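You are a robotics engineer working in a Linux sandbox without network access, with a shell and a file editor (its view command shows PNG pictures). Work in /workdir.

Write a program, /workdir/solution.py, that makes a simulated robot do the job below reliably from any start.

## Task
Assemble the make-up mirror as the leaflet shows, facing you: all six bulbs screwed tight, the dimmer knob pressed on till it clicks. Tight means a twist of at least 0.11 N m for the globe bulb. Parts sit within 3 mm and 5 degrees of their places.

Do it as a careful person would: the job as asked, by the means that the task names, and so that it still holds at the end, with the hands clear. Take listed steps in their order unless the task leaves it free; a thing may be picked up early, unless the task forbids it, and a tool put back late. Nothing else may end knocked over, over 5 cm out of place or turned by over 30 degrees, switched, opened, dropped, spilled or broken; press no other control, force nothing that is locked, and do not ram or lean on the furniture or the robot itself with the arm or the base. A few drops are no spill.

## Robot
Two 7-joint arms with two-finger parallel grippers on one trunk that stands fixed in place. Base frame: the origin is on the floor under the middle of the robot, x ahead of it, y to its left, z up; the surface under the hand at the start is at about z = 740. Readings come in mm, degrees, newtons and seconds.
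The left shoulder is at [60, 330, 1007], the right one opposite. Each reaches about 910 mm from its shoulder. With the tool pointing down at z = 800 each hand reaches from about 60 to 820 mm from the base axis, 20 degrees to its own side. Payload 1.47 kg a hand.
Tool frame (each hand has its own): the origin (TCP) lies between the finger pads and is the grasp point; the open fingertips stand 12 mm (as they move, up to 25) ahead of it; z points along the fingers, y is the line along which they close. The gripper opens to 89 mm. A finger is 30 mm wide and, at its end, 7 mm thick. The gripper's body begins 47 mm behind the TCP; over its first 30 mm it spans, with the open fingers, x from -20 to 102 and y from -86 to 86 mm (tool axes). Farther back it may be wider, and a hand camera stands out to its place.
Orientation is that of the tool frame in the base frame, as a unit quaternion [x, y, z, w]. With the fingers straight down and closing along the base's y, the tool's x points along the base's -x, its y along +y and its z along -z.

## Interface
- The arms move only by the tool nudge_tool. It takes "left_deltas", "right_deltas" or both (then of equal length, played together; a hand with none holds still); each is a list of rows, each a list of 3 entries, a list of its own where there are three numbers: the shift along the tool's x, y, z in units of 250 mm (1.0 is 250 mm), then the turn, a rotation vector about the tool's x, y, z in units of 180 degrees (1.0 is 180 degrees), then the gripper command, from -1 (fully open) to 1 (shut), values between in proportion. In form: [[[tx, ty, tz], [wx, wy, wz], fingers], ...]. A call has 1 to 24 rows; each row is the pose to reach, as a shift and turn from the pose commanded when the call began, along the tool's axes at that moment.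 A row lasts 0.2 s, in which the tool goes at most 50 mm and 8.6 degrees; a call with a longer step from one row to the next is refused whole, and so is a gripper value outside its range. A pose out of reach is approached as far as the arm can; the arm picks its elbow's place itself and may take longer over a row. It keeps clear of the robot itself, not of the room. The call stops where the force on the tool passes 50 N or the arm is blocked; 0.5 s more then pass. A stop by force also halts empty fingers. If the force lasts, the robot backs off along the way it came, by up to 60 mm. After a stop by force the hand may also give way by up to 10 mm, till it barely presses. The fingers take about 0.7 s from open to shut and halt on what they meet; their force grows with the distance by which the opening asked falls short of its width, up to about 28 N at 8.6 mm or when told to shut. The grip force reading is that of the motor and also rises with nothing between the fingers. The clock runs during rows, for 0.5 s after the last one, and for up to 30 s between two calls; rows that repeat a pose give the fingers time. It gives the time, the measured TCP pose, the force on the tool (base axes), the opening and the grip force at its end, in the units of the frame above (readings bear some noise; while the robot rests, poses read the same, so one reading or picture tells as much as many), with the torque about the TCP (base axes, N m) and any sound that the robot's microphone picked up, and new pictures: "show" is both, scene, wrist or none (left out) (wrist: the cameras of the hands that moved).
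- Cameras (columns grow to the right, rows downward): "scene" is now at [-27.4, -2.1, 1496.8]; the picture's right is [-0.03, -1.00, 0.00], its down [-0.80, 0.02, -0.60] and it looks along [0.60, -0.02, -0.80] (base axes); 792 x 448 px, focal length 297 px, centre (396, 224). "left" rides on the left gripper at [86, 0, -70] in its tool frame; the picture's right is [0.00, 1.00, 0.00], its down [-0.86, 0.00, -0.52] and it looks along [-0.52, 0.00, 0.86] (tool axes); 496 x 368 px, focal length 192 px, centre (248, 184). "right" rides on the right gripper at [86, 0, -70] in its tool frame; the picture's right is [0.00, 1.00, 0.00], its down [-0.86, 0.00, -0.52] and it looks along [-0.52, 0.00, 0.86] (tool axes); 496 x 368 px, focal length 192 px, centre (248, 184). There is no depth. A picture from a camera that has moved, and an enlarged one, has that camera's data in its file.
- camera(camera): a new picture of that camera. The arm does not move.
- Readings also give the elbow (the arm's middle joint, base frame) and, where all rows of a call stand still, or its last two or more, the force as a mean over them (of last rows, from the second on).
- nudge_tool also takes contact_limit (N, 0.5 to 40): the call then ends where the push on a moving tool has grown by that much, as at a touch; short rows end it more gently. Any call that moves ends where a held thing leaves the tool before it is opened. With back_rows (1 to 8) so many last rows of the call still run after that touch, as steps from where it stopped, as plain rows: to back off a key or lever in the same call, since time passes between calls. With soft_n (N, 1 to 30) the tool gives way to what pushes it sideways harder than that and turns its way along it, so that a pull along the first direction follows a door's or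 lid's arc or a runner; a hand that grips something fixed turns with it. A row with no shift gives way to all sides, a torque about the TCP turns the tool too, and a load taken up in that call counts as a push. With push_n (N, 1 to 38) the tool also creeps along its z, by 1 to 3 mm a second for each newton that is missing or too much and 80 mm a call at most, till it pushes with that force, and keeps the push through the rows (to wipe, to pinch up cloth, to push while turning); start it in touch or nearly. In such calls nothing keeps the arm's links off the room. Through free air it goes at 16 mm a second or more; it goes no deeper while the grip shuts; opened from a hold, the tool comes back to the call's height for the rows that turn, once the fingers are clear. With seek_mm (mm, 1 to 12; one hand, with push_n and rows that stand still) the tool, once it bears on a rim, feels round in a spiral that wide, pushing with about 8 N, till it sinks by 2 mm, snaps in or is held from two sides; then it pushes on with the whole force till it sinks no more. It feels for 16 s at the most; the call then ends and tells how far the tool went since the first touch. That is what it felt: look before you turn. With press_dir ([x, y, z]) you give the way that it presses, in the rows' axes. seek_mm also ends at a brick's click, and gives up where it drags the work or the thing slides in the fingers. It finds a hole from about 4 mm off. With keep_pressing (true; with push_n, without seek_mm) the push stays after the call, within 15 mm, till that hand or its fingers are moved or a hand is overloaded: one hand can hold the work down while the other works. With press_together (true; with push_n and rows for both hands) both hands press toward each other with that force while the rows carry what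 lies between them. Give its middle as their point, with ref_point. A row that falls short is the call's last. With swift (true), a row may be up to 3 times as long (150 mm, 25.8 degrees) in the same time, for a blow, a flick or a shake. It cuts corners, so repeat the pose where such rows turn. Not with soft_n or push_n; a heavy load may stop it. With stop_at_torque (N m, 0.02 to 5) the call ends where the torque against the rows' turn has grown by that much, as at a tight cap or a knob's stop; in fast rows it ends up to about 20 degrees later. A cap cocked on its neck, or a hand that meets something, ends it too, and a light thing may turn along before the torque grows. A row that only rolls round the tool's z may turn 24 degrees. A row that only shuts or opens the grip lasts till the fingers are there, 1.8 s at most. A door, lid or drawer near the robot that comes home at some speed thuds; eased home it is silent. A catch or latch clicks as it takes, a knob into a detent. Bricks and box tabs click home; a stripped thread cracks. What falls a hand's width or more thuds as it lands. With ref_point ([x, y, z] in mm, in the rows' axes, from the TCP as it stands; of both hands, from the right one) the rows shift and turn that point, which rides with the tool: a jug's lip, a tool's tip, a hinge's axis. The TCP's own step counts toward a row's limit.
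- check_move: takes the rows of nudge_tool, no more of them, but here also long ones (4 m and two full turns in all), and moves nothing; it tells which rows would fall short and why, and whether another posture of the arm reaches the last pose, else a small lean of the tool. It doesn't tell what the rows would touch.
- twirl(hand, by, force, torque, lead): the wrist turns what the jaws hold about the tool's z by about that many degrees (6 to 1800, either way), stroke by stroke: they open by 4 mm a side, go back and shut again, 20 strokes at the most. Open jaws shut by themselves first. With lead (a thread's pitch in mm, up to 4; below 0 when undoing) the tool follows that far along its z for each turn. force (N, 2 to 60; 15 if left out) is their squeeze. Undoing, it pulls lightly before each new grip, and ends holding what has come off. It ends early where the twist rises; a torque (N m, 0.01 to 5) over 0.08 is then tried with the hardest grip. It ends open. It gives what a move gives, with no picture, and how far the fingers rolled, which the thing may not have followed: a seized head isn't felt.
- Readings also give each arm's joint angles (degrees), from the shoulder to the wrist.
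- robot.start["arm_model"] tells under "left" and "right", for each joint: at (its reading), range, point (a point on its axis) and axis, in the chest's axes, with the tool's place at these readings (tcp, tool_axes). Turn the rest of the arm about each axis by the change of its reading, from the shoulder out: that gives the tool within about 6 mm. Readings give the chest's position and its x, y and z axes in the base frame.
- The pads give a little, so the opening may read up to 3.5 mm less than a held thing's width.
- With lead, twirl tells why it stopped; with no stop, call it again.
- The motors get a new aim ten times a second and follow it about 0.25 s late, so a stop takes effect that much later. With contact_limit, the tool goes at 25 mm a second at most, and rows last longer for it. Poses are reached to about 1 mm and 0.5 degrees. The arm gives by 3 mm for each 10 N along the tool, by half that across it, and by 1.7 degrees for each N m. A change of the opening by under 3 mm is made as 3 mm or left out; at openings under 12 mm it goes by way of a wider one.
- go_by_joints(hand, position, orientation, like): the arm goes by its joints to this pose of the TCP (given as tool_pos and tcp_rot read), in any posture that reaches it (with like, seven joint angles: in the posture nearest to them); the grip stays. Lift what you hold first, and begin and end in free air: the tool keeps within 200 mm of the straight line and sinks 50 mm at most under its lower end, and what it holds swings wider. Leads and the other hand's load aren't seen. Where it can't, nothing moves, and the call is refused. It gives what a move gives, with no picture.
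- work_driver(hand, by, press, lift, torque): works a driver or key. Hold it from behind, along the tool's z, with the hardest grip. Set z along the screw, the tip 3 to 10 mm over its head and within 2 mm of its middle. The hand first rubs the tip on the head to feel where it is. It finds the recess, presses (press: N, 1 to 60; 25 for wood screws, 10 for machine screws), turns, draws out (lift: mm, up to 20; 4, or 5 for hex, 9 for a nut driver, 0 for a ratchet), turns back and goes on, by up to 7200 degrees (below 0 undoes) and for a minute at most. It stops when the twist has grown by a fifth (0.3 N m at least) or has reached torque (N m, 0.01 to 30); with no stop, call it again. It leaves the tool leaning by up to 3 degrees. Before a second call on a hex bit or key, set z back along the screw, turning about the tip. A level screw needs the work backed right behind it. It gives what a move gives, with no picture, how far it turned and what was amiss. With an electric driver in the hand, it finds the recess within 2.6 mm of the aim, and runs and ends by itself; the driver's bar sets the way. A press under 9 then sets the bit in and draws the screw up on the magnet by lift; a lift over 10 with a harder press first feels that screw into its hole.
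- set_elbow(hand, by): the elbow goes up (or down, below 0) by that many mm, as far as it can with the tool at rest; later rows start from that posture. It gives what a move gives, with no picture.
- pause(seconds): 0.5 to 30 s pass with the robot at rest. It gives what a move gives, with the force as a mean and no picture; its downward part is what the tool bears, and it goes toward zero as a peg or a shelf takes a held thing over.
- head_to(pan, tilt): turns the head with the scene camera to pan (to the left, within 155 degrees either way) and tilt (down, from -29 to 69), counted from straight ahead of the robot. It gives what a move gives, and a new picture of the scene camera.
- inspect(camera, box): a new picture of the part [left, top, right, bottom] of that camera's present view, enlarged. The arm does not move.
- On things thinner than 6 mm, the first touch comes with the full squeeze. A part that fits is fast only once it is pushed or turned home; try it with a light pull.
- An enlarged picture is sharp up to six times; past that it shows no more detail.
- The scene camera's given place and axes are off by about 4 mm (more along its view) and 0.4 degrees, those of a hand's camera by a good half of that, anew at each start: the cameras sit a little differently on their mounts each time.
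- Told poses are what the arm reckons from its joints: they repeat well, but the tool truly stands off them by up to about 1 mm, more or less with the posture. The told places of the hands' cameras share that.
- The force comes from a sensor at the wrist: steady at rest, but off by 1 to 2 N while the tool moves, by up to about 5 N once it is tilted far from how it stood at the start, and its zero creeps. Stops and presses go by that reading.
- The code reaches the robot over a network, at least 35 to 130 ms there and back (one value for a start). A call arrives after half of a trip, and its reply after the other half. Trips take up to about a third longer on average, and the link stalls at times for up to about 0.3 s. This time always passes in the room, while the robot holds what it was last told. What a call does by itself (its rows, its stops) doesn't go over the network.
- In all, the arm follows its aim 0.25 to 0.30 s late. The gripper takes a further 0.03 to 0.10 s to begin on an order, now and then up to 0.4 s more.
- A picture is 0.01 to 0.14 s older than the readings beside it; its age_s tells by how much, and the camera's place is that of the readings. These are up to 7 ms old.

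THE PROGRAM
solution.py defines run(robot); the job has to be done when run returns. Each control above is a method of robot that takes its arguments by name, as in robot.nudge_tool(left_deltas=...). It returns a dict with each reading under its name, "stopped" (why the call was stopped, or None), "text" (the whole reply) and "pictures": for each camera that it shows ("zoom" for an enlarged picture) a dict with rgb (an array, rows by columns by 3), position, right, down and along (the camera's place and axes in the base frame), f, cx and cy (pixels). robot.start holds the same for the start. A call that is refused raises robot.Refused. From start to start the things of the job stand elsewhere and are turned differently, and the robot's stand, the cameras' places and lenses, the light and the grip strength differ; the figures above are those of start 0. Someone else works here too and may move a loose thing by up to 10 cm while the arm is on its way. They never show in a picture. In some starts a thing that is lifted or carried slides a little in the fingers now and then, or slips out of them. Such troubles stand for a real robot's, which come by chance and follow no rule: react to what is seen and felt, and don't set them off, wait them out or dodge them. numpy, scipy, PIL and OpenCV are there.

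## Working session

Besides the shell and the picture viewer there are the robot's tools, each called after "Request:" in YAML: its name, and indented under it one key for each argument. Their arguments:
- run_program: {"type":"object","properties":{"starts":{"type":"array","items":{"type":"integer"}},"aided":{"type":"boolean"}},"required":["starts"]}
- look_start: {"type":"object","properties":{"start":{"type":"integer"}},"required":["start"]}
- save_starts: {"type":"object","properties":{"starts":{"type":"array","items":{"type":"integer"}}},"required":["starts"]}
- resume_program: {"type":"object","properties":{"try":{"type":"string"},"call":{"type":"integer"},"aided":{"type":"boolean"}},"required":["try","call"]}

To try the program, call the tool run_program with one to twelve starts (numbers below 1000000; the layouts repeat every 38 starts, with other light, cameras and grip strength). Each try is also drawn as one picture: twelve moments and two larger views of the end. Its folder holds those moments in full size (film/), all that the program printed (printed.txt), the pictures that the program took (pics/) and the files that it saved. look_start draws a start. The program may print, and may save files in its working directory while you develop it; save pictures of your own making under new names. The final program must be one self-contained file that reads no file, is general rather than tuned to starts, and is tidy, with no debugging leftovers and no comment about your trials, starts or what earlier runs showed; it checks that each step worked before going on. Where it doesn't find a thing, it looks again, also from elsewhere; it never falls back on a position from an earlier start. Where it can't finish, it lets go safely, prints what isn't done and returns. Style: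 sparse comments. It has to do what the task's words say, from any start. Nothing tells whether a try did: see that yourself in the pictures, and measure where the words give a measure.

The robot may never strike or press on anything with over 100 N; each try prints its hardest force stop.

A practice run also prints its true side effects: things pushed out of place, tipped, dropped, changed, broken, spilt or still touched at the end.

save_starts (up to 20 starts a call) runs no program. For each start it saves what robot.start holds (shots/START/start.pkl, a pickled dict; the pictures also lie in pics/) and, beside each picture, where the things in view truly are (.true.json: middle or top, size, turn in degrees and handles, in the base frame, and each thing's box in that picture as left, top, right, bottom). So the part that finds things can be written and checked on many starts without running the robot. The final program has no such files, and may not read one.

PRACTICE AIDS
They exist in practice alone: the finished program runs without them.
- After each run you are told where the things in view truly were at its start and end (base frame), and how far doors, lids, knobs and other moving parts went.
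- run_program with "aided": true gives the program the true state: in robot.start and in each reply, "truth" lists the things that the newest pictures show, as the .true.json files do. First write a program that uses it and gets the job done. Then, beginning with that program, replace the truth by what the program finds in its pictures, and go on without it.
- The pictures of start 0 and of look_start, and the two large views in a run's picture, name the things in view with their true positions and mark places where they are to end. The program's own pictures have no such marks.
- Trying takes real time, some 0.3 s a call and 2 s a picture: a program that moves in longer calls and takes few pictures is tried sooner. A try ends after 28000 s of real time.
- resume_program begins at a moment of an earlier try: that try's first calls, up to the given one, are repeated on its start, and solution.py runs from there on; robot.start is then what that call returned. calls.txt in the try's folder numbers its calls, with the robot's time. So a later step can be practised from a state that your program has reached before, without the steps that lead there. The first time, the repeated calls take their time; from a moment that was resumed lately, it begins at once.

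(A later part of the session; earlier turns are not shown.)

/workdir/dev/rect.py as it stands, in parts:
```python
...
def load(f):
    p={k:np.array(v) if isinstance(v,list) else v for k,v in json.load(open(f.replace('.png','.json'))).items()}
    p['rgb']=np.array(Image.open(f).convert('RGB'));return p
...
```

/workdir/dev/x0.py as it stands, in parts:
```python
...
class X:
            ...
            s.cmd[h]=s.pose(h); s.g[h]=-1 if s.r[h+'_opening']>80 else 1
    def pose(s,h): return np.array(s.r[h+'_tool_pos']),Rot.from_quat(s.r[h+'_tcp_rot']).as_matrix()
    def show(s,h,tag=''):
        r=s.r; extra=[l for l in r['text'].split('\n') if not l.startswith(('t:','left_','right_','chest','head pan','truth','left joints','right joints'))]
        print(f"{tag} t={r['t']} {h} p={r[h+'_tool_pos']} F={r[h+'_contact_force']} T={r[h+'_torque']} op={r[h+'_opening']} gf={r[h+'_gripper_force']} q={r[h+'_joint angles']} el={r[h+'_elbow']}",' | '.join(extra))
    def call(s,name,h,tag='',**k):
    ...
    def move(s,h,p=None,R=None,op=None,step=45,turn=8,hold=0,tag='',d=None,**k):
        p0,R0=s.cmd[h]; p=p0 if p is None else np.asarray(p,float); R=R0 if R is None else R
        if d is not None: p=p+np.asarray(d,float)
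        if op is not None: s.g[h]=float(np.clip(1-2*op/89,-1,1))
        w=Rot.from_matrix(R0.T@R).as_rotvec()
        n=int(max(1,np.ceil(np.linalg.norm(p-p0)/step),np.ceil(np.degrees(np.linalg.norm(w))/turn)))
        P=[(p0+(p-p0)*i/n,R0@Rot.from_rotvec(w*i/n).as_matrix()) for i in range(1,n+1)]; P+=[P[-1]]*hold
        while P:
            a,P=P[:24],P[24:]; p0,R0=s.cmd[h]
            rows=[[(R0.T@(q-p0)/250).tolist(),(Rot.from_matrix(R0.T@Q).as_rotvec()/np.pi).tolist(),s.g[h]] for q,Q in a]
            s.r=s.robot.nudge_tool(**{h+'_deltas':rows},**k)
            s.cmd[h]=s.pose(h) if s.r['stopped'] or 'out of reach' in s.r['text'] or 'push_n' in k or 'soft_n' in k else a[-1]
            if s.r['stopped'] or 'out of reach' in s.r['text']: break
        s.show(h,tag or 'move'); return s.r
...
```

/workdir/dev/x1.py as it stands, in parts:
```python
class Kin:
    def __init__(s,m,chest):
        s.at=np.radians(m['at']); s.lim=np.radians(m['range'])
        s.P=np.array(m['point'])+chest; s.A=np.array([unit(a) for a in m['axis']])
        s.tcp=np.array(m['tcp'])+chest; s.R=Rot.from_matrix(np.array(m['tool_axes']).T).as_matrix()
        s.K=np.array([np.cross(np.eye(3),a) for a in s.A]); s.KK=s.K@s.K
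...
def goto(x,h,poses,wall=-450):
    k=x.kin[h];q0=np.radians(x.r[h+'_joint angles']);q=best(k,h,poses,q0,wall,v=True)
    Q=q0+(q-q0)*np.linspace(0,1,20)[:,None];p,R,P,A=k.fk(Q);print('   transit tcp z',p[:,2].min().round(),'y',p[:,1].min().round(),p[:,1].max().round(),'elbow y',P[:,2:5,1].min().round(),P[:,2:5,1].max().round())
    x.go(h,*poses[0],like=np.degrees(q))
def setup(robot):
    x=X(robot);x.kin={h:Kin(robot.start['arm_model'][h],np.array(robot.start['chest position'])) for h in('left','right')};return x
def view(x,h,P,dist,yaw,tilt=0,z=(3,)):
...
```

```bash
cd /workdir; ls runs/007_start17/film; python3 -c "
from PIL import Image
print(Image.open('runs/007_start17/film.png').size)
import glob
print(Image.open(sorted(glob.glob('runs/007_start17/film/*.png'))[0]).size)"; head -30 runs/007_start17/printed.txt | cut -c1-330
```

```text
00_0s.png
01_12s.png
02_30s.png
03_43s.png
04_61s.png
05_72s.png
06_92s.png
07_104s.png
08_124s.png
09_139s.png
10_164s.png
11_176s.png
(1280, 1000)
(640, 400)
c=54 mg=46 out=235 low=1037 jump=3 E=0.0 [ 45.  27. -25. 101.  14.  54. 129.] [ 43.  34. -23. 104.  18.  46. 126.] [ 202. -222. 1245.]
   transit tcp z 860.0 y -139.0 -89.0 elbow y -434.0 -123.0
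go_by_joints t=6.3 right p=[584.2, -109.9, 860.4] F=[0.0, 0.3, 0.1] T=[-0.05, 0.0, 0.0] op=88.7 gf=0.1 q=[44.3, 27.3, -24.9, 101.3, 13.8, 54.5, 128.7] el=[201.9, -222.0, 1245.0] 
move t=8.1 right p=[584.1, -109.8, 860.4] F=[0.1, 0.2, 0.0] T=[-0.03, 0.01, -0.01] op=60.0 gf=0.1 q=[44.3, 27.3, -24.9, 101.3, 13.8, 54.5, 128.7] el=[201.9, -222.0, 1245.0] 
move t=11.1 right p=[585.3, -111.2, 815.1] F=[-0.4, -0.9, 1.1] T=[-0.05, -0.04, -0.04] op=60.0 gf=0.2 q=[43.1, 31.5, -23.4, 102.9, 16.1, 48.9, 127.1] el=[216.0, -213.1, 1231.0] stopped in row 4 (right hand): the force on the tool changed by as much as was asked; the commanded pose now lies on the row's line, as far along as the 
pause t=12.2 right p=[584.3, -110.0, 815.2] F=[-0.3, -0.3, 0.5] T=[0.03, -0.02, -0.01] op=60.0 gf=0.0 q=[43.2, 31.4, -23.4, 103.1, 16.0, 48.8, 127.3] el=[215.1, -211.8, 1232.2] 
move t=15.0 right p=[584.9, -109.1, 818.3] F=[-1.3, 0.4, 7.6] T=[-0.06, 0.04, -0.01] op=0.0 gf=17.3 q=[43.4, 31.1, -23.5, 103.1, 15.9, 48.9, 127.3] el=[214.1, -212.9, 1232.9] 
move t=16.0 right p=[583.8, -109.8, 827.7] F=[-0.2, 0.0, 0.0] T=[0.0, -0.03, -0.01] op=0.0 gf=18.4 q=[43.6, 30.0, -23.8, 103.1, 15.4, 49.9, 127.7] el=[210.9, -216.0, 1237.1] stopped in row 3 (right hand): the held thing left the tool; the commanded pose is now the measured one
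pause t=17.1 right p=[583.7, -109.8, 827.5] F=[-0.1, 0.2, 0.1] T=[-0.03, -0.01, -0.01] op=0.0 gf=18.8 q=[43.6, 30.0, -23.8, 103.1, 15.4, 49.9, 127.6] el=[210.9, -216.0, 1237.1] 
   TRUTH foot {'centre': [572.0, -136.0, 767.0], 'yaw': -25.0, 'tilt': 0, 'foot_top_z': [740.0, 794.0]}
move t=18.6 right p=[584.2, -109.6, 818.3] F=[-5.4, -1.7, 10.7] T=[-0.12, 0.15, -0.03] op=0.0 gf=17.0 q=[43.3, 31.0, -23.4, 103.2, 15.9, 48.9, 127.4] el=[214.0, -213.1, 1232.9] 
move t=21.3 right p=[584.3, -109.9, 817.9] F=[0.0, 0.1, -0.1] T=[-0.02, -0.01, -0.01] op=70.0 gf=0.0 q=[43.3, 31.0, -23.4, 103.3, 15.8, 48.8, 127.3] el=[214.0, -213.1, 1232.9] 
move t=22.5 right p=[583.0, -110.1, 932.1] F=[-0.2, 0.2, -0.2] T=[-0.03, -0.03, -0.01] op=70.0 gf=0.1 q=[44.8, 22.0, -26.0, 96.5, 10.6, 63.8, 130.8] el=[185.1, -238.1, 1261.1] 
c=13 mg=44 out=319 low=1062 jump=3 E=0.0 [ 65.   2. -26. 126.   1.  52. 131.] [ 64.  12. -24. 131.   8.  38. 126.] [ 106. -285. 1298.]
   transit tcp z 900.0 y -111.0 -37.0 elbow y -319.0 -84.0
go_by_joints t=24.3 right p=[409.6, -36.2, 899.6] F=[0.0, -0.1, 0.1] T=[0.02, 0.01, -0.01] op=70.0 gf=0.0 q=[57.6, 2.3, -17.6, 126.1, 0.5, 51.6, 131.9] el=[106.0, -287.1, 1298.2] 
move t=25.9 right p=[409.9, -36.3, 899.6] F=[0.2, -0.2, 0.0] T=[0.03, 0.02, -0.01] op=44.9 gf=0.1 q=[57.6, 2.3, -17.6, 126.1, 0.5, 51.7, 131.8] el=[106.0, -286.1, 1298.0] 
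move t=27.3 right p=[409.8, -36.7, 835.0] F=[-0.1, -0.4, 0.1] T=[0.05, 0.0, 0.0] op=44.9 gf=0.0 q=[62.1, 9.5, -22.3, 130.0, 5.0, 41.3, 128.6] el=[122.1, -253.9, 1288.0] 
move t=29.7 right p=[409.6, -36.6, 815.7] F=[-0.4, -0.2, 0.7] T=[0.0, -0.03, 0.01] op=45.2 gf=0.0 q=[61.5, 12.0, -21.5, 130.7, 6.7, 38.3, 127.3] el=[129.1, -243.1, 1283.0] stopped in row 9 (right hand): the force on the tool changed by as much as was asked; the commanded pose now lies on the row's line, as far along as the tool 
move t=30.9 right p=[410.0, -36.3, 819.6] F=[-0.3, -0.2, 0.0] T=[0.02, -0.05, -0.01] op=44.9 gf=0.0 q=[61.6, 11.5, -21.6, 130.6, 6.3, 38.8, 127.7] el=[127.2, -245.9, 1284.0] 
move t=33.1 right p=[410.0, -36.3, 819.6] F=[0.2, 0.0, 0.4] T=[0.02, -0.02, 0.0] op=22.8 gf=22.9 q=[61.6, 11.5, -21.6, 130.6, 6.3, 38.8, 127.7] el=[127.2, -245.9, 1284.0] 
move t=35.0 right p=[410.4, -36.9, 834.4] F=[-0.1, 0.0, -4.6] T=[-0.01, -0.34, 0.0] op=23.6 gf=22.9 q=[61.6, 9.6, -21.8, 129.9, 5.3, 41.3, 128.2] el=[123.0, -254.0, 1288.0] 
pause t=36.0 right p=[410.3, -37.0, 834.3] F=[-0.1, 0.1, -4.4] T=[-0.01, -0.34, -0.01] op=23.6 gf=23.0 q=[61.6, 9.6, -21.8, 129.9, 5.3, 41.3, 128.2] el=[123.0, -254.0, 1288.0] 
   TRUTH mirror frame {'centre': [336.0, -64.0, 797.0], 'yaw': -3.0, 'tilt': 4, 'foot_top_z': [769.0, 825.0]}
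move t=38.3 right p=[410.3, -37.1, 859.3] F=[-0.5, -0.5, -5.0] T=[0.03, -0.31, -0.02] op=24.5 gf=22.5 q=[61.6, 6.7, -22.0, 128.6, 3.5, 45.5, 129.5] el=[116.0, -267.0, 1292.0] 
pause t=39.4 right p=[410.4, -37.1, 859.8] F=[-0.2, 0.0, -4.6] T=[-0.03, -0.26, -0.03] op=24.5 gf=23.3 q=[61.6, 6.6, -22.0, 128.6, 3.5, 45.5, 129.5] el=[116.0, -267.0, 1292.0] 
   TRUTH mirror frame {'centre': [339.0, -64.0, 811.0], 'yaw': -3.0, 'tilt': 12, 'foot_top_z': [769.0, 853.0]}
move t=42.6 right p=[409.9, -36.4, 824.6] F=[-2.9, -2.8, 8.3] T=[-0.08, 0.12, 0.0] op=22.8 gf=23.9 q=[60.8, 11.0, -21.0, 130.1, 6.3, 39.9, 127.5] el=[127.0, -248.8, 1285.0] 
move t=45.1 right p=[409.9, -36.3, 824.8] F=[-0.2, -0.1, 0.1] T=[0.01, -0.04, 0.0] op=69.5 gf=0.0 q=[60.8, 10.9, -21.0, 130.2, 6.2, 39.9, 127.6] el=[127.0, -248.8, 1285.0] 
move t=46.3 right p=[410.0, -37.2, 939.9] F=[-0.2, -0.4, -0.5] T=[0.04, -0.03, -0.01] op=69.5 gf=0.2 q=[60.7, -0.9, -20.8, 122.6, -0.3, 58.2, 132.3] el=[97.9, -300.1, 1300.9] 
```

```bash
mkdir -p /workdir/src && cd /workdir && cat > src/a_math.py <<'E'
"""Assembles the make-up mirror: foot, knob, dish, frame, then six bulbs."""
import cv2
import numpy as np
from scipy.optimize import least_squares
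from scipy.spatial.transform import Rotation

X, Y, Z = np.eye(3)
TABLE = 740.0


class Trouble(Exception):
    """A step did not work out."""


class Slipped(Trouble):
    """A held thing left the fingers."""


# ---------------------------------------------------------------- geometry

def norm(v):
    return np.linalg.norm(v, axis=-1)


def unit(v):
    v = np.asarray(v, float)
    return v / np.maximum(norm(v), 1e-9)[..., None]


def wrap(degrees, period=360):
    return (degrees + period / 2) % period - period / 2


def angle(a, b):
    return np.degrees(np.arccos(np.clip(unit(a) @ unit(b), -1, 1)))


def pose(position=(0, 0, 0), rotation=np.eye(3)):
    T = np.eye(4)
    T[:3, :3], T[:3, 3] = rotation, position
    return T


def shift(*v):
    return pose(np.ravel(v))


def turn(axis, degrees, about=(0, 0, 0)):
    R = Rotation.from_rotvec(unit(axis) * np.radians(degrees)).as_matrix()
    return pose(about - R @ about, R)


def twist(v):
    """Pose from a shift in mm and a rotation vector in degrees."""
    return pose(v[:3], Rotation.from_rotvec(v[3:], degrees=True).as_matrix())


def pointing(position, z, x):
    z = unit(z)
    x = unit(x - z * (x @ z))
    return pose(position, np.column_stack([x, np.cross(z, x), z]))


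def flat(x, y, z, yaw):
    return shift(x, y, z) @ turn(Z, yaw)


def heading(degrees):
    return turn(Z, degrees)[:3, 0]


def yaw_of(T):
    return np.degrees(np.arctan2(T[1, 0], T[0, 0]))


def inv(T):
    return np.linalg.inv(T)


def apply(T, points):
    return np.asarray(points, float) @ T[:3, :3].T + T[:3, 3]


def rotvec(R):
    return Rotation.from_matrix(R[..., :3, :3]).as_rotvec(degrees=True)


def between(poses, step, swing):
    """Poses along straight lines through the given ones, without the first."""
    out = []
    for A, B in zip(poses, poses[1:]):
        w, d = rotvec(inv(A) @ B), B[:3, 3] - A[:3, 3]
        n = int(np.ceil(max(norm(d) / step, norm(w) / swing, 1e-3)))
        out += [shift(d * s) @ A @ twist(np.r_[0, 0, 0, w * s]) for s in np.arange(1, n + 1) / n]
    return out
E
cat > src/b_arm.py <<'E'


# ---------------------------------------------------------------- the room and the arms

def tip_depth(width):
    return np.interp(width, [0, 18, 48, 70, 89], [24, 25, 23, 18.5, 12])


def hand_balls(width):
    """Spheres (x, y, z, radius) in the tool frame that stand for the hand."""
    tip, half = tip_depth(width), width / 2
    knuckle = np.array([np.interp(width, [18, 48, 89], v) for v in ([50, 62, 76], [-46, -54, -68])])
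    root = np.array([half + 12, tip - 48])
    finger = [(x, half + 3.5, tip - 3.5, 3.6) for x in (-12, -4, 4, 12)]
    finger += [(x, half + 6.5, tip - back, 6.6) for x in (-9.5, 0, 9.5) for back in (15, 27, 39)]
    finger += [(0, *(root + (knuckle - root) * s), 12) for s in (0, .5, 1)]
    finger += [(0, 50, -80, 14), (4, 28, -71, 25), (4, 24, -105, 30)]
    body = [(4, 0, -71, 25), (0, 0, -135, 42), (90, 0, -80, 21), (60, 0, -100, 20), (-42, 0, -100, 20)]
    return np.array(finger + [(x, -y, z, r) for x, y, z, r in finger] + body)


class Room:
    """Named obstacles, each a list of rounded boxes (pose, half sizes, radius)."""

    def __init__(self):
        self.things = {'mast': [(shift(-80, 0, 1100), (90, 70, 500), 0)],
                       'table': [(shift(0, 0, TABLE - 500), (2000, 2000, 500), 0)]}

    def clearance(self, centres, radii, skip=(), extra=()):
        """The smallest gap between each set of spheres and the obstacles."""
        gap = np.full(centres.shape[:-2], 200.0)
        points = centres.reshape(-1, 3).astype('f4')
        if not len(points):
            return gap
        low, high = points.min(0) - 150, points.max(0) + 150
        boxes = [b for name, bs in self.things.items() if name not in skip for b in bs]
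        for T, half, radius in boxes + list(extra):
            span = np.abs(T[:3, :3]) @ half + radius
            if np.any(T[:3, 3] + span < low) or np.any(T[:3, 3] - span > high):
                continue
            B = inv(T).astype('f4')
            d = np.abs(B[:3, :3] @ points.T + B[:3, 3:]) - np.array(half, 'f4')[:, None]
            d = np.sqrt((np.maximum(d, 0) ** 2).sum(0)) + np.minimum(d.max(0), 0)
            gap = np.minimum(gap, (d.reshape(centres.shape[:-1]) - radii).min(-1) - radius)
        return gap

    def hand_clearance(self, poses, balls, skip=()):
        poses = np.asarray(poses)
        centres = balls[:, :3] @ np.swapaxes(poses[..., :3, :3], -1, -2) + poses[..., None, :3, 3]
        return self.clearance(centres, balls[:, 3], skip)


class Chain:
    """Kinematics of one arm, for many postures at once."""

    RADII = np.array([70, 62, 60, 58, 58, 58, 55, 50, 48, 46, 46, 46, 45, 44, 42])

    def __init__(self, model, chest):
        self.zero, self.limits = np.radians(model['at']), np.radians(model['range'])
        self.points = apply(chest, model['point'])
        self.axes = unit(model['axis']) @ chest[:3, :3].T
        self.tool = chest @ pose(model['tcp'], Rotation.from_matrix(np.array(model['tool_axes']).T).as_matrix())
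        self.skew = np.array([np.cross(np.eye(3), a) for a in self.axes])
        self.skew2 = self.skew @ self.skew

    def forward(self, q):
        n = len(q)
        R, t = np.tile(np.eye(3), (n, 1, 1)), np.zeros((n, 3))
        points, axes = np.empty((n, 7, 3)), np.empty((n, 7, 3))
        sin, cos = np.sin(q - self.zero)[..., None, None], np.cos(q - self.zero)[..., None, None]
        for i in range(7):
            points[:, i], axes[:, i] = R @ self.points[i] + t, R @ self.axes[i]
            R = R @ (np.eye(3) + sin[:, i] * self.skew[i] + (1 - cos[:, i]) * self.skew2[i])
            t = points[:, i] - R @ self.points[i]
        T = np.zeros((n, 4, 4))
        T[:, :3, :3], T[:, :3, 3], T[:, 3, 3] = R, t, 1
        return T @ self.tool, points, axes

    def step(self, q, goal, damping=1e-5):
        T, points, axes = self.forward(q)
        J = np.concatenate([np.cross(axes, T[:, None, :3, 3] - points) / 1000, axes], 2)
        E = goal[..., :3, :3] @ T[:, :3, :3].transpose(0, 2, 1)
        w = (E[:, [2, 0, 1], [1, 2, 0]] - E[:, [1, 2, 0], [2, 0, 1]]) / 2
        w = unit(w) * np.arctan2(norm(w), (np.trace(E, axis1=1, axis2=2) - 1) / 2)[:, None]
        e = np.c_[(goal[..., :3, 3] - T[:, :3, 3]) / 1000, w]
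        dq = (J @ np.linalg.solve(J.transpose(0, 2, 1) @ J + damping * np.eye(6), e[..., None]))[..., 0]
        dq /= np.maximum(1, np.abs(dq).max(1, keepdims=True) / .5)
        return q + dq, norm(e * [1000, 1000, 1000, 100, 100, 100])

    def margin(self, q):
        room = np.degrees(np.minimum(q - self.limits[:, 0], self.limits[:, 1] - q))
        room[..., 3] = np.minimum(room[..., 3], np.degrees(q[..., 3]) - 28)
        return room.min(-1)

    def solve(self, goal, seeds):
        q = seeds
        for i in range(24):
            q, error = self.step(q, goal, 1e-3 if i < 14 else 1e-6)
        q = wrap(q, 2 * np.pi)
        return q[(error < .2) & (self.margin(q) > 0)]

    def follow(self, q, poses):
        """Postures that the arm passes along these poses, and the worst miss."""
        path, worst = [q], np.zeros(len(q))
        for T in poses:
            for _ in range(3):
                q, error = self.step(q, T)
            path.append(q)
            worst = np.maximum(worst, error)
        return np.stack(path, 1), worst

    def links(self, q):
        """Tool poses and the centres of spheres that stand for the arm."""
        T, p, a = self.forward(q.reshape(-1, 7))
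        shoulder, upper, elbow, wrist, flange, z = p[:, 1], p[:, 2], p[:, 3], p[:, 4], p[:, 6], T[:, :3, 2]
        fore = a[:, 4] * np.sign(((elbow - wrist) * a[:, 4]).sum(1))[:, None]
        centres = np.stack([shoulder, shoulder * .67 + upper * .33, shoulder * .33 + upper * .67,
                            upper * .5 + elbow * .5, elbow + 45 * a[:, 3], elbow - 45 * a[:, 3],
                            wrist + 280 * fore, wrist + 200 * fore, wrist + 120 * fore, wrist + 50 * fore,
                            wrist + 40 * a[:, 5], wrist - 40 * a[:, 5],
                            flange - 105 * z, flange - 65 * z, flange - 25 * z], 1)
        return T.reshape(*q.shape[:-1], 4, 4), centres.reshape(*q.shape[:-1], -1, 3)


class Arm:
    """One arm with its hand and camera."""

    def __init__(self, job, side):
        self.job, self.side, self.room = job, side, job.room
        self.sign = 1 if side == 'left' else -1
        start = job.robot.start
        self.chain = Chain(start['arm_model'][side], pose(start['chest position'], np.array(start['chest axes']).T))
        self.width = self.reading('opening')
        self.load = np.zeros((0, 4))
        self.mount = np.zeros(6)
        self.other = None

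    def reading(self, name):
        return np.array(self.job.state[f'{self.side}_{name}'], float)

    @property
    def pose(self):
        return pose(self.reading('tool_pos'), Rotation.from_quat(self.reading('tcp_rot')).as_matrix())

    @property
    def joints(self):
        return np.radians(self.reading('joint angles'))

    @property
    def opening(self):
        return float(self.reading('opening'))

    def balls(self, width=None):
        width = max(self.width, self.opening) if width is None else width
        return np.vstack([hand_balls(width), self.load])

    def as_obstacle(self):
        T, centres = self.chain.links(self.joints)
        hand = [(T @ shift(0, 0, -70), (20, 70, 45), 15), (T @ shift(70, 0, -85), (15, 0, 0), 22),
                (T @ shift(0, 0, -5), (10, self.opening / 2 + 8, 22), 7)]
        return [(shift(c), (0, 0, 0), r) for c, r in zip(centres, Chain.RADII)] + hand

    def gaps(self, q, skip=(), width=None):
        """Clearance of the arm's links and of the hand in these postures."""
        T, centres = self.chain.links(q)
        balls, other = self.balls(width), self.other.as_obstacle()
        hand = balls[:, :3] @ np.swapaxes(T[..., :3, :3], -1, -2) + T[..., None, :3, 3]
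        base = [(shift(*self.chain.points[0, :2], 850), (0, 0, 160), 75)]
        arm = np.minimum(self.room.clearance(centres[..., 1:, :], Chain.RADII[1:], (), other),
                         self.room.clearance(centres[..., 8:, :], Chain.RADII[8:], self.room.things, base))
        return arm, self.room.clearance(hand, balls[:, 3], skip, other + base)

    # -- plain moves

    def rows(self, steps, **options):
        fingers = float(np.clip(1 - 2 * self.width / 89, -1, 1))
        rows = [[(S[:3, 3] / 250).tolist(), (rotvec(S) / 180).tolist(), fingers] for S in steps]
        stopped = self.job.call('nudge_tool', **{f'{self.side}_deltas': rows}, **options)['stopped']
        if stopped and 'left the tool' in stopped:
            raise Slipped('a thing slipped out of the fingers')
        return stopped

    def move(self, *poses, step=45, swing=8, settle=0, width=None, **options):
        """Goes along straight lines; tells whether a touch stopped it."""
        self.width = self.width if width is None else width
        path = between([self.pose, *poses], step, swing)
        path += path[-1:] * settle
        while path:
            back = inv(self.pose)
            if self.rows([back @ T for T in path[:24]], **options):
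                if not options:
                    raise Trouble('the arm was stopped')
                return True
            if 'out of reach' in self.job.state['text']:
                raise Trouble('a pose was out of reach')
            path = path[24:]
        return False

    def grip(self, width):
        self.width = width
        self.rows([np.eye(4)])
        return self.opening

    def force(self):
        self.job.call('pause', seconds=.5)
        return self.reading('contact_force')

    # -- planned moves

    def rate(self, paths, misses, skip, width):
        """A cost in seconds for how cramped each joint path is."""
        cost = np.full(len(paths), np.inf)
        margin = self.chain.margin(paths).min(1)
        pace = np.degrees(np.abs(np.diff(paths, axis=1)).max((1, 2), initial=0))
        ok = (misses < .5) & (margin > 3) & (pace < 25)
        if ok.any():
            arm = self.gaps(paths[ok], skip, width)[0].min(1)
            cost[ok] = (np.maximum(0, 18 - margin[ok]) ** 2 * .04 + np.maximum(0, 60 - arm) ** 2 * .004
                        + np.maximum(0, pace[ok] - 10) * .4 + np.where(arm < 8, np.inf, 0))
        return cost

    def postures(self, poses, skip=(), width=None, count=48):
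        """Postures at the first pose from which the arm can follow the rest, with costs."""
        rng = np.random.default_rng(count)
        seeds = np.radians(rng.uniform([-110, -50, -150, 40, -170, -60, -170], [110, 90, 150, 150, 170, 150, 170], (count, 7)))
        seeds[:count // 4] = self.joints + rng.normal(0, .3, (count // 4, 7))
        q = self.chain.solve(poses[0], seeds)
        if not len(q):
            return q, np.zeros(0)
        cost = self.rate(*self.chain.follow(q, between(poses, 30, 8)), skip, width)
        return q[np.isfinite(cost)], cost[np.isfinite(cost)]

    def passable(self, a, b, skip):
        """Whether going by the joints from postures a to b stays well clear."""
        a, b = np.broadcast_arrays(a, b)
        s = np.linspace(0, 1, 15)
        paths = a[:, None] + (b - a)[:, None] * s[:, None]
        p = self.chain.forward(paths.reshape(-1, 7))[0][:, :3, 3].reshape(len(a), -1, 3)
        line = p[:, :1] + (p[:, -1:] - p[:, :1]) * s[:, None]
        ok = (norm(p - line).max(1) < 170) & (p[..., 2].min(1) > p[:, [0, -1], 2].min(1) - 35)
        if ok.any():
            clear = np.ones(ok.sum(), bool)
            for gap in self.gaps(paths[ok], skip):
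                need = np.minimum(30, np.minimum(gap[:, :1] - 4 + 100 * s, gap[:, -1:] - 4 + 100 * (1 - s)))
                clear &= (gap >= need).all(1)
            ok[ok] = clear
        return ok

    def route(self, goal, skip):
        start, rng = self.joints, np.random.default_rng(1)
        if self.passable(start[None], goal[None], skip)[0]:
            return [goal]
        for spread in (.25, .5, .8):
            via = start + (goal - start) * rng.uniform(.25, .75, (120, 1)) + rng.normal(0, spread, (120, 7))
            via = via[self.chain.margin(via) > 10]
            via = via[np.minimum(*self.gaps(via, skip)) > 45]
            via = via[self.passable(start, via, skip)] if len(via) else via
            via = via[self.passable(via, goal, skip)] if len(via) else via
            if len(via):
                return [via[np.argmin(np.abs(via - start).max(1) + np.abs(via - goal).max(1))], goal]
        return None

    def straight(self, poses, skip, width):
        """The cost of going on to these poses along straight lines from where the arm is."""
        lead = between([self.pose, poses[0]], 30, 8)
        path, miss = self.chain.follow(self.joints[None], lead + between(poses, 30, 8))
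        gap = self.gaps(path[0, :len(lead) + 1], skip)[1]
        if gap.min() < min(20, gap[0] - 3, gap[-1] - 3):
            return np.inf
        return self.rate(path[:, 1:], miss, skip, width)[0] + .17 * len(lead)

    def plan(self, options, skip=(), width=None, enough=3):
        """Picks among (cost, poses): gives the total cost, the index and the postures to go by."""
        found, usable = [], 0
        order = sorted(range(len(options)), key=lambda i: options[i][0])
        for count in (48, 200):
            for i in order:
                base, poses = options[i]
                if usable >= enough and base > min(f[0] for f in found) - 1 or usable >= 4 * enough:
                    break
                q, cost = self.postures(poses, skip, width, count)
                cost = cost + base + 1 + np.degrees(np.abs(q - self.joints).max(1, initial=0)) / 50
                new = [(cost[k], i, q[k]) for k in np.argsort(cost)[:4]]
                direct = self.straight(poses, skip, width) if len(q) else np.inf
                new += [(base + direct, i, None)] if np.isfinite(direct) else []
                found, usable = found + new, usable + bool(new)
            for cost, i, q in sorted(found, key=lambda f: f[0])[:8]:
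                way = [] if q is None else self.route(q, skip)
                if way is not None:
                    return cost, i, way
            found, usable = [], 0
        raise Trouble(f'the {self.side} arm finds no way there')

    def reach(self, options, skip=(), width=None, step=45, plan=None):
        """Goes to the first pose of the best option and gives that option's index."""
        _, index, way = plan or self.plan(options, skip, width)
        goal = options[index][1][0]
        for q in way:
            T = goal if q is way[-1] else self.chain.forward(q[None])[0][0]
            try:
                stopped = self.job.call('go_by_joints', hand=self.side, position=T[:3, 3].tolist(),
                                        orientation=Rotation.from_matrix(T[:3, :3]).as_quat().tolist(),
                                        like=np.degrees(q).tolist())['stopped']
            except self.job.robot.Refused as refusal:
                raise Trouble(f'a move was refused: {refusal}')
            if stopped:
                raise (Slipped if 'left the tool' in stopped else Trouble)(stopped)
        if not way or width not in (None, self.width):
            self.move(goal, step=step, width=width, settle=1)
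        return index

    def travel(self, *poses, **options):
        self.reach([(0, poses)], **options)
E
cat > dev/dbg.py <<'E'


# ---- development only
import time as _time, pickle as _pickle
np.set_printoptions(precision=2, suppress=True, linewidth=200)
def _log(job, name, k, r):
    if name in ('inspect', 'camera'): return
    h = k.get('hand') or ('left' if 'left_deltas' in k else 'right' if 'right_deltas' in k else getattr(job, '_h', 'left'))
    job._h = h
    extra = [l for l in r['text'].split('\n') if not l.startswith(('t:', 'left_', 'right_', 'chest', 'head pan', 'truth', 'left joints', 'right joints'))]
    o = {a: b for a, b in k.items() if a not in ('left_deltas', 'right_deltas', 'hand', 'position', 'orientation', 'like')}
    n = len(k.get(h + '_deltas', []))
    f = lambda v, d=1: '[' + ' '.join(f'{x:.{d}f}' for x in v) + ']'
    dq = '' if 'like' not in k else ' dq=%.0f' % np.abs(np.array(k['like']) - r[h + '_joint angles']).max()
    print(f"#{job.calls} t={r['t']} {name[:5]}{n or ''} {h[0].upper()} {o or ''} p={f(r[h+'_tool_pos'])} F={f(r[h+'_contact_force'])} T={f(r[h+'_torque'],2)} op={r[h+'_opening']} gf={r[h+'_gripper_force']} q={f(r[h+'_joint angles'],0)}{dq}", ' | '.join(extra)[:260])
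def truth(job, name, near=None, cam='scene', r=None):
    T = [t for t in (r or job.robot.camera(camera=cam))['truth'] if name in t['name']]
    if near is not None: T.sort(key=lambda t: norm(np.array(t['centre']) - near))
    t = T[0] if T else None
    print('   TRUTH', name, t and {k: v for k, v in t.items() if k not in ('size', 'name', 'box')}); return t
def szoom(job, P, z):
    c = job.robot.start['pictures']['scene']; v = np.asarray(P, float) - c['position']; u = 396 + c['f'] * (v @ c['right']) / (v @ c['along']); w = 224 + c['f'] * (v @ c['down']) / (v @ c['along'])
    a, b = 396 / z, 224 / z; u = np.clip(u, a, 792 - a); w = np.clip(w, b, 448 - b); job.robot.inspect(camera='scene', box=[int(u - a), int(w - b), int(u + a), int(w + b)])
def hzoom(arm, P, z):
    C = arm.pose @ pose([86.5, 0, -70.3], np.array([[0, 1, 0], [-.856, 0, -.517], [-.517, 0, .856]]).T); v = apply(inv(C), P); u = 248 + 192 * v[0] / v[2]; w = 184 + 192 * v[1] / v[2]
    a, b = 248 / z, 184 / z; u = np.clip(u, a, 496 - a); w = np.clip(w, b, 368 - b)
    return arm.job.robot.inspect(camera=arm.side, box=[int(u - a), int(w - b), int(u + a), int(w + b)])
class XJob:
    def __init__(s, robot):
        s.robot, s.state, s.room, s.calls = robot, robot.start, Room(), 0
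        s.left, s.right = Arm(s, 'left'), Arm(s, 'right'); s.left.other, s.right.other = s.right, s.left
    def call(s, name, **k):
        s.state = getattr(s.robot, name)(**k); s.calls += 1; _log(s, name, k, s.state); return s.state
    def walls(s, F):
        x, y = F[:2]
        s.room.things['walls'] = [(shift(0, y - 570 - 500, 1000), (2000, 500, 2000), 0), (shift(x + 640 + 500, 0, 1000), (500, 2000, 2000), 0),
                                  (shift(x + 30 + 500, y + 600 + 500, 1000), (500, 500, 2000), 0)]
E
python3 - <<'E'
import pickle,json,glob,numpy as np
for s in range(20):
    st=pickle.load(open(f'/workdir/shots/{s}/start.pkl','rb'))
    T=json.load(open(f'/workdir/shots/{s}/pics/000_scene.true.json'))
    if s==0: print(T.keys(), T['things'][0], T['things'][-1])
    L=[]
    for c in ['scene','left','right']: L+=json.load(open(f'/workdir/shots/{s}/pics/000_{c}.true.json'))['things']
    F=[t for t in L if 'mirror frame' in t['name']][0]['centre']
    print(s,F,[ (t['name'],np.array(t['centre'])-F,t.get('yaw'),t.get('size')) for t in L if 'leaflet' in t['name']][:1], set(t['name'] for t in L)-{'mirror foot','mirror frame','ring dish','dimmer knob','globe bulb','grey bulb board','black bulb board','frame rest','bulb mirror leaflet'})
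E
```

```text
dict_keys(['time_s', 'things']) {'name': 'mirror foot', 'centre': [672.0, 16.0, 767.0], 'size': [200.0, 115.0, 54.0], 'yaw': -113.0, 'tilt': 0, 'foot_top_z': [740.0, 794.0], 'box': [351, 172, 418, 214]} {'name': 'bulb mirror leaflet', 'centre': [815.0, 420.0, 873.0], 'size': [420.0, 193.0, 265.0], 'yaw': -92.0, 'tilt': 0, 'foot_top_z': [740.0, 1005.0], 'box': [194, 93, 336, 187]}
0 [435.0, 36.0, 789.0] [('bulb mirror leaflet', array([380., 384.,  84.]), -92.0, [420.0, 193.0, 265.0])] set()
1 [418.0, -119.0, 789.0] [] set()
2 [368.0, 46.0, 789.0] [] set()
3 [385.0, -102.0, 789.0] [('bulb mirror leaflet', array([443., 287.,  84.]), -75.0, [420.0, 193.0, 265.0])] set()
4 [495.0, 39.0, 789.0] [] set()
5 [406.0, 29.0, 789.0] [('bulb mirror leaflet', array([385., 377.,  84.]), -82.0, [420.0, 193.0, 265.0])] set()
6 [339.0, 95.0, 789.0] [('bulb mirror leaflet', array([371., 354.,  84.]), -88.0, [420.0, 193.0, 265.0])] set()
7 [428.0, 37.0, 789.0] [] set()
8 [354.0, 75.0, 789.0] [] set()
9 [462.0, -114.0, 789.0] [] set()
10 [322.0, 39.0, 789.0] [('bulb mirror leaflet', array([407., 331.,  84.]), -92.0, [420.0, 193.0, 265.0])] set()
11 [553.0, -131.0, 789.0] [] {'right wardrobe door'}
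12 [526.0, -103.0, 789.0] [] set()
13 [437.0, -56.0, 789.0] [] set()
14 [437.0, -79.0, 789.0] [] set()
15 [431.0, 35.0, 789.0] [] set()
16 [406.0, -109.0, 789.0] [] set()
17 [335.0, -65.0, 789.0] [('bulb mirror leaflet', array([460., 294.,  84.]), -102.0, [420.0, 193.0, 265.0])] set()
18 [431.0, 28.0, 789.0] [] set()
19 [370.0, 42.0, 789.0] [] set()
```

```bash
cd /workdir && cat > dev/e8.py <<'E'
def plate_balls():
    return np.array([(x, y, 0, 14) for x in (-86, -43, 0, 43, 86) for y in (-108, -54, 0, 54, 108)] + [(x, y, 0, 10) for x in (-14, 14) for y in (-145, -172)], float)
def carried(G, balls):
    return np.c_[apply(inv(G), balls[:, :3]), balls[:, 3]]
def run(robot):
    j = XJob(robot); L, R = j.left, j.right
    t = truth(j, 'mirror frame', r=robot.start); F = flat(*t['centre'][:2], 781, t['yaw']) @ shift(0, 31, 0); j.walls(t['centre'])
    j.room.things['frame'] = [(F @ shift(0, -31, -10), (98, 151, 35), 0)]
    pitch, w = 35, 48
    def top(depth, lift=0, s=1): return pointing((0, 120 - depth + 24, lift), -Y, s * X)
    opts = []
    for s in (-1, 1):
        G = F @ turn(X, pitch, np.array([0, 120, -9.])) @ top(16, w / 2 - 13, s)
        opts.append((0, [shift(0, 0, 70) @ G @ shift(0, 0, -50), G @ shift(0, 0, -30), G, shift(0, -60, 170) @ G]))
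    i = L.reach(opts, width=w); s = (-1, 1)[i]; print('side', s); P = opts[i][1]
    L.move(P[1], settle=1); hzoom(L, apply(F, (0, 120, 0)), 2)
    L.move(P[2], step=8, settle=1, contact_limit=6); hzoom(L, apply(F, (0, 120, 0)), 3)
    L.grip(0); hzoom(L, apply(F, (0, 120, 0)), 3)
    # tilted poses of the frame
    def tilted(a):
        rail = apply(F, (0, -100, -9)); A = turn(F[:3, 0], min(a, 17), rail) @ F
        return A if a <= 17 else turn(F[:3, 0], a - 17, apply(A, (0, -182, -9))) @ A
    path = [tilted(a) @ turn(X, pitch - a, np.array([0, 120, -9.])) @ top(18, 0, s) for a in (6, 12, 17, 23, 29, 35)]
    L.move(*path, step=15, settle=1); L.force(); hzoom(L, L.pose[:3, 3], 3); szoom(j, t['centre'], 3); truth(j, 'mirror frame')
    L.grip(26); L.move(L.pose @ shift(0, 0, 36), step=10, settle=1); L.grip(0); hzoom(L, L.pose[:3, 3], 3); truth(j, 'mirror frame')
    L.move(shift(0, 0, 50) @ L.pose, step=15, settle=1); L.force(); truth(j, 'mirror frame'); szoom(j, t['centre'], 3)
    G = top(54, 0, s); L.load = carried(G, plate_balls()); del j.room.things['frame']
    j.room.things['rest'] = [(F @ shift(0, -35, -25), (95, 155, 16), 0)]
    U = pose((450, 20, 1010), np.array([-Y, Z, -X]).T)
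    L.move(shift(0, 0, 40) @ L.pose, step=20)
    L.travel(U @ G, step=30); L.force(); truth(j, 'mirror frame'); szoom(j, U[:3, 3], 2)
    j.room.things['frame'] = [(U @ shift(0, -31, 0), (98, 151, 9), 0)]
    opts = []
    for s2 in (1, -1):
        H = pointing((98 - 60 + 24, 45, 0), -X, s2 * Y)
        opts.append((0, [U @ H @ shift(0, 0, -100), U @ H]))
    i = R.reach(opts, width=45); print('right', i); hzoom(R, apply(U, (98, 45, 0)), 2)
    R.move(opts[i][1][1], step=15, settle=1); hzoom(R, apply(U, (98, 45, 0)), 2); R.grip(0); R.force(); L.grip(50); R.force(); L.load = L.load[:0]
    L.move(L.pose @ shift(0, 0, -70), step=20); truth(j, 'mirror frame')
    for k in range(4):
        szoom(j, apply(U, (0, -150, 0)), 6); j.call('pause', seconds=5); 
    R.move(shift(0, 0, -30) @ R.pose, shift(0, 0, 30) @ R.pose, R.pose, step=30); szoom(j, apply(U, (0, -150, 0)), 6); truth(j, 'mirror frame'); R.force()
E
cat > dev/mk.sh <<'E'
cd /workdir; cat src/*.py dev/dbg.py dev/$1.py > solution.py; python3 -c "import ast;ast.parse(open('solution.py').read())"
E
cat > dev/fake.py <<'E'
"""kinematic stand-in for the robot: catches coding errors and tests planning offline"""
import pickle, json, sys, time, numpy as np
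from scipy.spatial.transform import Rotation
class Fake:
    class Refused(Exception): pass
    def __init__(s, start, M):
        s.M = M; s.start = pickle.load(open(f'/workdir/shots/{start}/start.pkl', 'rb')); s.r = dict(s.start)
        L = []
        for c in ['scene', 'left', 'right']:
            for t in json.load(open(f'/workdir/shots/{start}/pics/000_{c}.true.json'))['things']:
                if not any(t['name'] == u['name'] and t['centre'] == u['centre'] for u in L): L.append(t)
        s.start['truth'] = s.r['truth'] = L; s.r['text'] = ''
        s.ch = {h: M.Chain(s.start['arm_model'][h], M.pose(s.start['chest position'])) for h in ('left', 'right')}
        s.q = {h: np.radians(s.start[h + '_joint angles']) for h in s.ch}; s.t = 0
    def out(s, dt):
        s.t += dt; s.r = dict(s.r); s.r['t'] = round(s.t, 1)
        for h in s.ch:
            T = s.ch[h].forward(s.q[h][None])[0][0]; s.r[h + '_tool_pos'] = T[:3, 3].tolist(); s.r[h + '_tcp_rot'] = Rotation.from_matrix(T[:3, :3]).as_quat().tolist(); s.r[h + '_joint angles'] = np.degrees(s.q[h]).tolist()
        return s.r
    def nudge_tool(s, **k):
        s.r['text'] = ''
        for h in s.ch:
            if h + '_deltas' not in k: continue
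            rows = k[h + '_deltas']; assert len(rows) <= 24
            T = s.ch[h].forward(s.q[h][None])[0][0]
            P = [T @ s.M.twist(np.r_[np.array(r[0]) * 250, np.array(r[1]) * 180]) for r in rows]
            path, miss = s.ch[h].follow(s.q[h][None], P); s.q[h] = path[0, -1]
            if miss[0] > 2 or (path[0] < s.ch[h].limits[:, 0]).any() or (path[0] > s.ch[h].limits[:, 1]).any(): s.r['text'] = 'out of reach'
            s.r[h + '_opening'] = round(89 * (1 - rows[-1][2]) / 2, 1)
        return s.out(.2 * len(rows) + .6)
    def go_by_joints(s, hand, position, orientation, like):
        d = np.abs(np.degrees(s.q[hand]) - like).max(); s.q[hand] = np.radians(like); return s.out(1 + d / 50)
    def pause(s, seconds): return s.out(seconds)
    def camera(s, **k): return s.out(.1)
    def inspect(s, **k): return s.out(.1)
    def __getattr__(s, n): return lambda **k: s.out(1)
if __name__ == '__main__':
    sys.path.insert(0, '/workdir'); import solution as M
    for st in sys.argv[1:]:
        t = time.time(); M.run(Fake(int(st), M)); print('cpu', time.time() - t)
E
sh dev/mk.sh e8; OMP_NUM_THREADS=1 python3 dev/fake.py 0 | cut -c1-220
```

```text
   TRUTH mirror frame {'centre': [435.0, 36.0, 789.0], 'yaw': -2.0, 'tilt': 0, 'foot_top_z': [772.0, 806.0]}
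#1 t=3.1 go_by L  p=[441.5 222.9 891.7] F=[0.0 0.0 0.0] T=[0.00 0.00 0.00] op=88.8 gf=0.1 q=[44 5 -55 138 61 74 -51] dq=0 
#2 t=4.1 nudge2 L  p=[441.5 222.9 891.7] F=[0.0 0.0 0.0] T=[0.00 0.00 0.00] op=48.0 gf=0.1 q=[44 5 -55 138 61 74 -51] 
side 1
#3 t=5.3 nudge3 L  p=[441.0 206.6 810.2] F=[0.0 0.0 0.0] T=[0.00 0.00 0.00] op=48.0 gf=0.1 q=[41 23 -50 137 75 78 -65] 
#4 t=7.0 nudge5 L {'contact_limit': 6} p=[440.1 182.0 793.0] F=[0.0 0.0 0.0] T=[0.00 0.00 0.00] op=48.0 gf=0.1 q=[42 26 -47 137 80 76 -66] 
#5 t=7.9 nudge1 L  p=[440.1 182.0 793.0] F=[0.0 0.0 0.0] T=[0.00 0.00 0.00] op=0.0 gf=0.1 q=[42 26 -47 137 80 76 -66] 
#6 t=11.6 nudge15 L  p=[438.5 135.7 932.1] F=[0.0 0.0 0.0] T=[0.00 0.00 0.00] op=0.0 gf=0.1 q=[54 -7 -49 140 61 61 -37] 
#7 t=12.1 pause L {'seconds': 0.5} p=[438.5 135.7 932.1] F=[0.0 0.0 0.0] T=[0.00 0.00 0.00] op=0.0 gf=0.1 q=[54 -7 -49 140 61 61 -37] 
   TRUTH mirror frame {'centre': [435.0, 36.0, 789.0], 'yaw': -2.0, 'tilt': 0, 'foot_top_z': [772.0, 806.0]}
#8 t=13.2 nudge1 L  p=[438.5 135.7 932.1] F=[0.0 0.0 0.0] T=[0.00 0.00 0.00] op=26.0 gf=0.1 q=[54 -7 -49 140 61 61 -37] 
#9 t=14.8 nudge5 L  p=[437.5 106.2 911.4] F=[0.0 0.0 0.0] T=[0.00 0.00 0.00] op=26.0 gf=0.1 q=[57 -2 -48 140 68 59 -41] 
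#10 t=15.6 nudge1 L  p=[437.5 106.2 911.4] F=[0.0 0.0 0.0] T=[0.00 0.00 0.00] op=0.0 gf=0.1 q=[57 -2 -48 140 68 59 -41] 
   TRUTH mirror frame {'centre': [435.0, 36.0, 789.0], 'yaw': -2.0, 'tilt': 0, 'foot_top_z': [772.0, 806.0]}
#11 t=17.4 nudge5 L  p=[437.5 106.2 961.4] F=[0.0 0.0 0.0] T=[0.00 0.00 0.00] op=0.0 gf=0.1 q=[56 -11 -46 139 59 57 -30] 
#12 t=17.9 pause L {'seconds': 0.5} p=[437.5 106.2 961.4] F=[0.0 0.0 0.0] T=[0.00 0.00 0.00] op=0.0 gf=0.1 q=[56 -11 -46 139 59 57 -30] 
   TRUTH mirror frame {'centre': [435.0, 36.0, 789.0], 'yaw': -2.0, 'tilt': 0, 'foot_top_z': [772.0, 806.0]}
#13 t=19.1 nudge2 L  p=[437.5 106.2 1001.4] F=[0.0 0.0 0.0] T=[0.00 0.00 0.00] op=0.0 gf=0.1 q=[54 -16 -43 137 54 58 -22] 
#14 t=21.1 go_by L  p=[450.0 20.0 1100.0] F=[0.0 0.0 0.0] T=[0.00 0.00 0.00] op=0.0 gf=0.1 q=[84 7 -49 90 5 86 -55] dq=0 
#15 t=21.6 pause L {'seconds': 0.5} p=[450.0 20.0 1100.0] F=[0.0 0.0 0.0] T=[0.00 0.00 0.00] op=0.0 gf=0.1 q=[84 7 -49 90 5 86 -55] 
   TRUTH mirror frame {'centre': [435.0, 36.0, 789.0], 'yaw': -2.0, 'tilt': 0, 'foot_top_z': [772.0, 806.0]}
#16 t=24.2 go_by R  p=[275.9 -182.0 895.3] F=[0.0 0.0 0.0] T=[0.00 0.00 0.00] op=88.8 gf=0.0 q=[64 11 -86 162 67 101 -157] dq=0 
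#17 t=25.7 go_by R  p=[450.0 -142.0 1055.0] F=[0.0 0.0 0.0] T=[0.00 0.00 0.00] op=88.8 gf=0.0 q=[73 -7 -81 137 80 90 -135] dq=0 
#18 t=26.7 nudge2 R  p=[450.0 -142.0 1055.0] F=[0.0 0.0 0.0] T=[0.00 0.00 0.00] op=45.0 gf=0.0 q=[73 -7 -81 137 80 90 -135] 
right 0
#19 t=29.0 nudge8 R  p=[450.0 -42.0 1055.0] F=[0.0 0.0 0.0] T=[0.00 0.00 0.00] op=45.0 gf=0.0 q=[80 -5 -71 137 93 81 -136] 
#20 t=29.9 nudge1 R  p=[450.0 -42.0 1055.0] F=[0.0 0.0 0.0] T=[0.00 0.00 0.00] op=0.0 gf=0.0 q=[80 -5 -71 137 93 81 -136] 
#21 t=30.4 pause R {'seconds': 0.5} p=[450.0 -42.0 1055.0] F=[0.0 0.0 0.0] T=[0.00 0.00 0.00] op=0.0 gf=0.0 q=[80 -5 -71 137 93 81 -136] 
#22 t=31.2 nudge1 L  p=[450.0 20.0 1100.0] F=[0.0 0.0 0.0] T=[0.00 0.00 0.00] op=50.0 gf=0.1 q=[84 7 -49 90 5 86 -55] 
#23 t=31.7 pause L {'seconds': 0.5} p=[450.0 20.0 1100.0] F=[0.0 0.0 0.0] T=[0.00 0.00 0.00] op=50.0 gf=0.1 q=[84 7 -49 90 5 86 -55] 
#24 t=33.1 nudge4 L  p=[450.0 20.0 1170.0] F=[0.0 0.0 0.0] T=[0.00 0.00 0.00] op=50.0 gf=0.1 q=[80 12 -50 73 9 99 -58] 
   TRUTH mirror frame {'centre': [435.0, 36.0, 789.0], 'yaw': -2.0, 'tilt': 0, 'foot_top_z': [772.0, 806.0]}
#25 t=38.3 pause L {'seconds': 5} p=[450.0 20.0 1170.0] F=[0.0 0.0 0.0] T=[0.00 0.00 0.00] op=50.0 gf=0.1 q=[80 12 -50 73 9 99 -58] 
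#26 t=43.4 pause L {'seconds': 5} p=[450.0 20.0 1170.0] F=[0.0 0.0 0.0] T=[0.00 0.00 0.00] op=50.0 gf=0.1 q=[80 12 -50 73 9 99 -58] 
#27 t=48.5 pause L {'seconds': 5} p=[450.0 20.0 1170.0] F=[0.0 0.0 0.0] T=[0.00 0.00 0.00] op=50.0 gf=0.1 q=[80 12 -50 73 9 99 -58] 
#28 t=53.6 pause L {'seconds': 5} p=[450.0 20.0 1170.0] F=[0.0 0.0 0.0] T=[0.00 0.00 0.00] op=50.0 gf=0.1 q=[80 12 -50 73 9 99 -58] 
#29 t=55.0 nudge4 R  p=[450.0 -42.0 1055.0] F=[0.0 0.0 0.0] T=[0.00 0.00 0.00] op=0.0 gf=0.0 q=[90 -10 -80 137 90 76 -136] 
   TRUTH mirror frame {'centre': [435.0, 36.0, 789.0], 'yaw': -2.0, 'tilt': 0, 'foot_top_z': [772.0, 806.0]}
#30 t=55.7 pause R {'seconds': 0.5} p=[450.0 -42.0 1055.0] F=[0.0 0.0 0.0] T=[0.00 0.00 0.00] op=0.0 gf=0.0 q=[90 -10 -80 137 90 76 -136] 
cpu 0.5716118812561035
```

```bash
cd /workdir; OMP_NUM_THREADS=1 python3 dev/fake.py 17 | cut -c1-220 | grep go_by
```

```text
#1 t=3.1 go_by L  p=[341.6 121.8 891.7] F=[0.0 0.0 0.0] T=[0.00 0.00 0.00] op=88.7 gf=0.0 q=[-28 -20 35 158 77 70 -48] dq=0 
#16 t=24.9 go_by R  p=[348.1 -244.7 934.6] F=[0.0 0.0 0.0] T=[0.00 0.00 0.00] op=88.7 gf=0.1 q=[48 -10 -52 134 22 85 -156] dq=0 
#17 t=26.8 go_by R  p=[449.9 -142.2 1055.0] F=[0.0 0.0 0.0] T=[0.00 0.00 0.00] op=88.7 gf=0.1 q=[81 -28 -84 138 69 72 -131] dq=0 
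```

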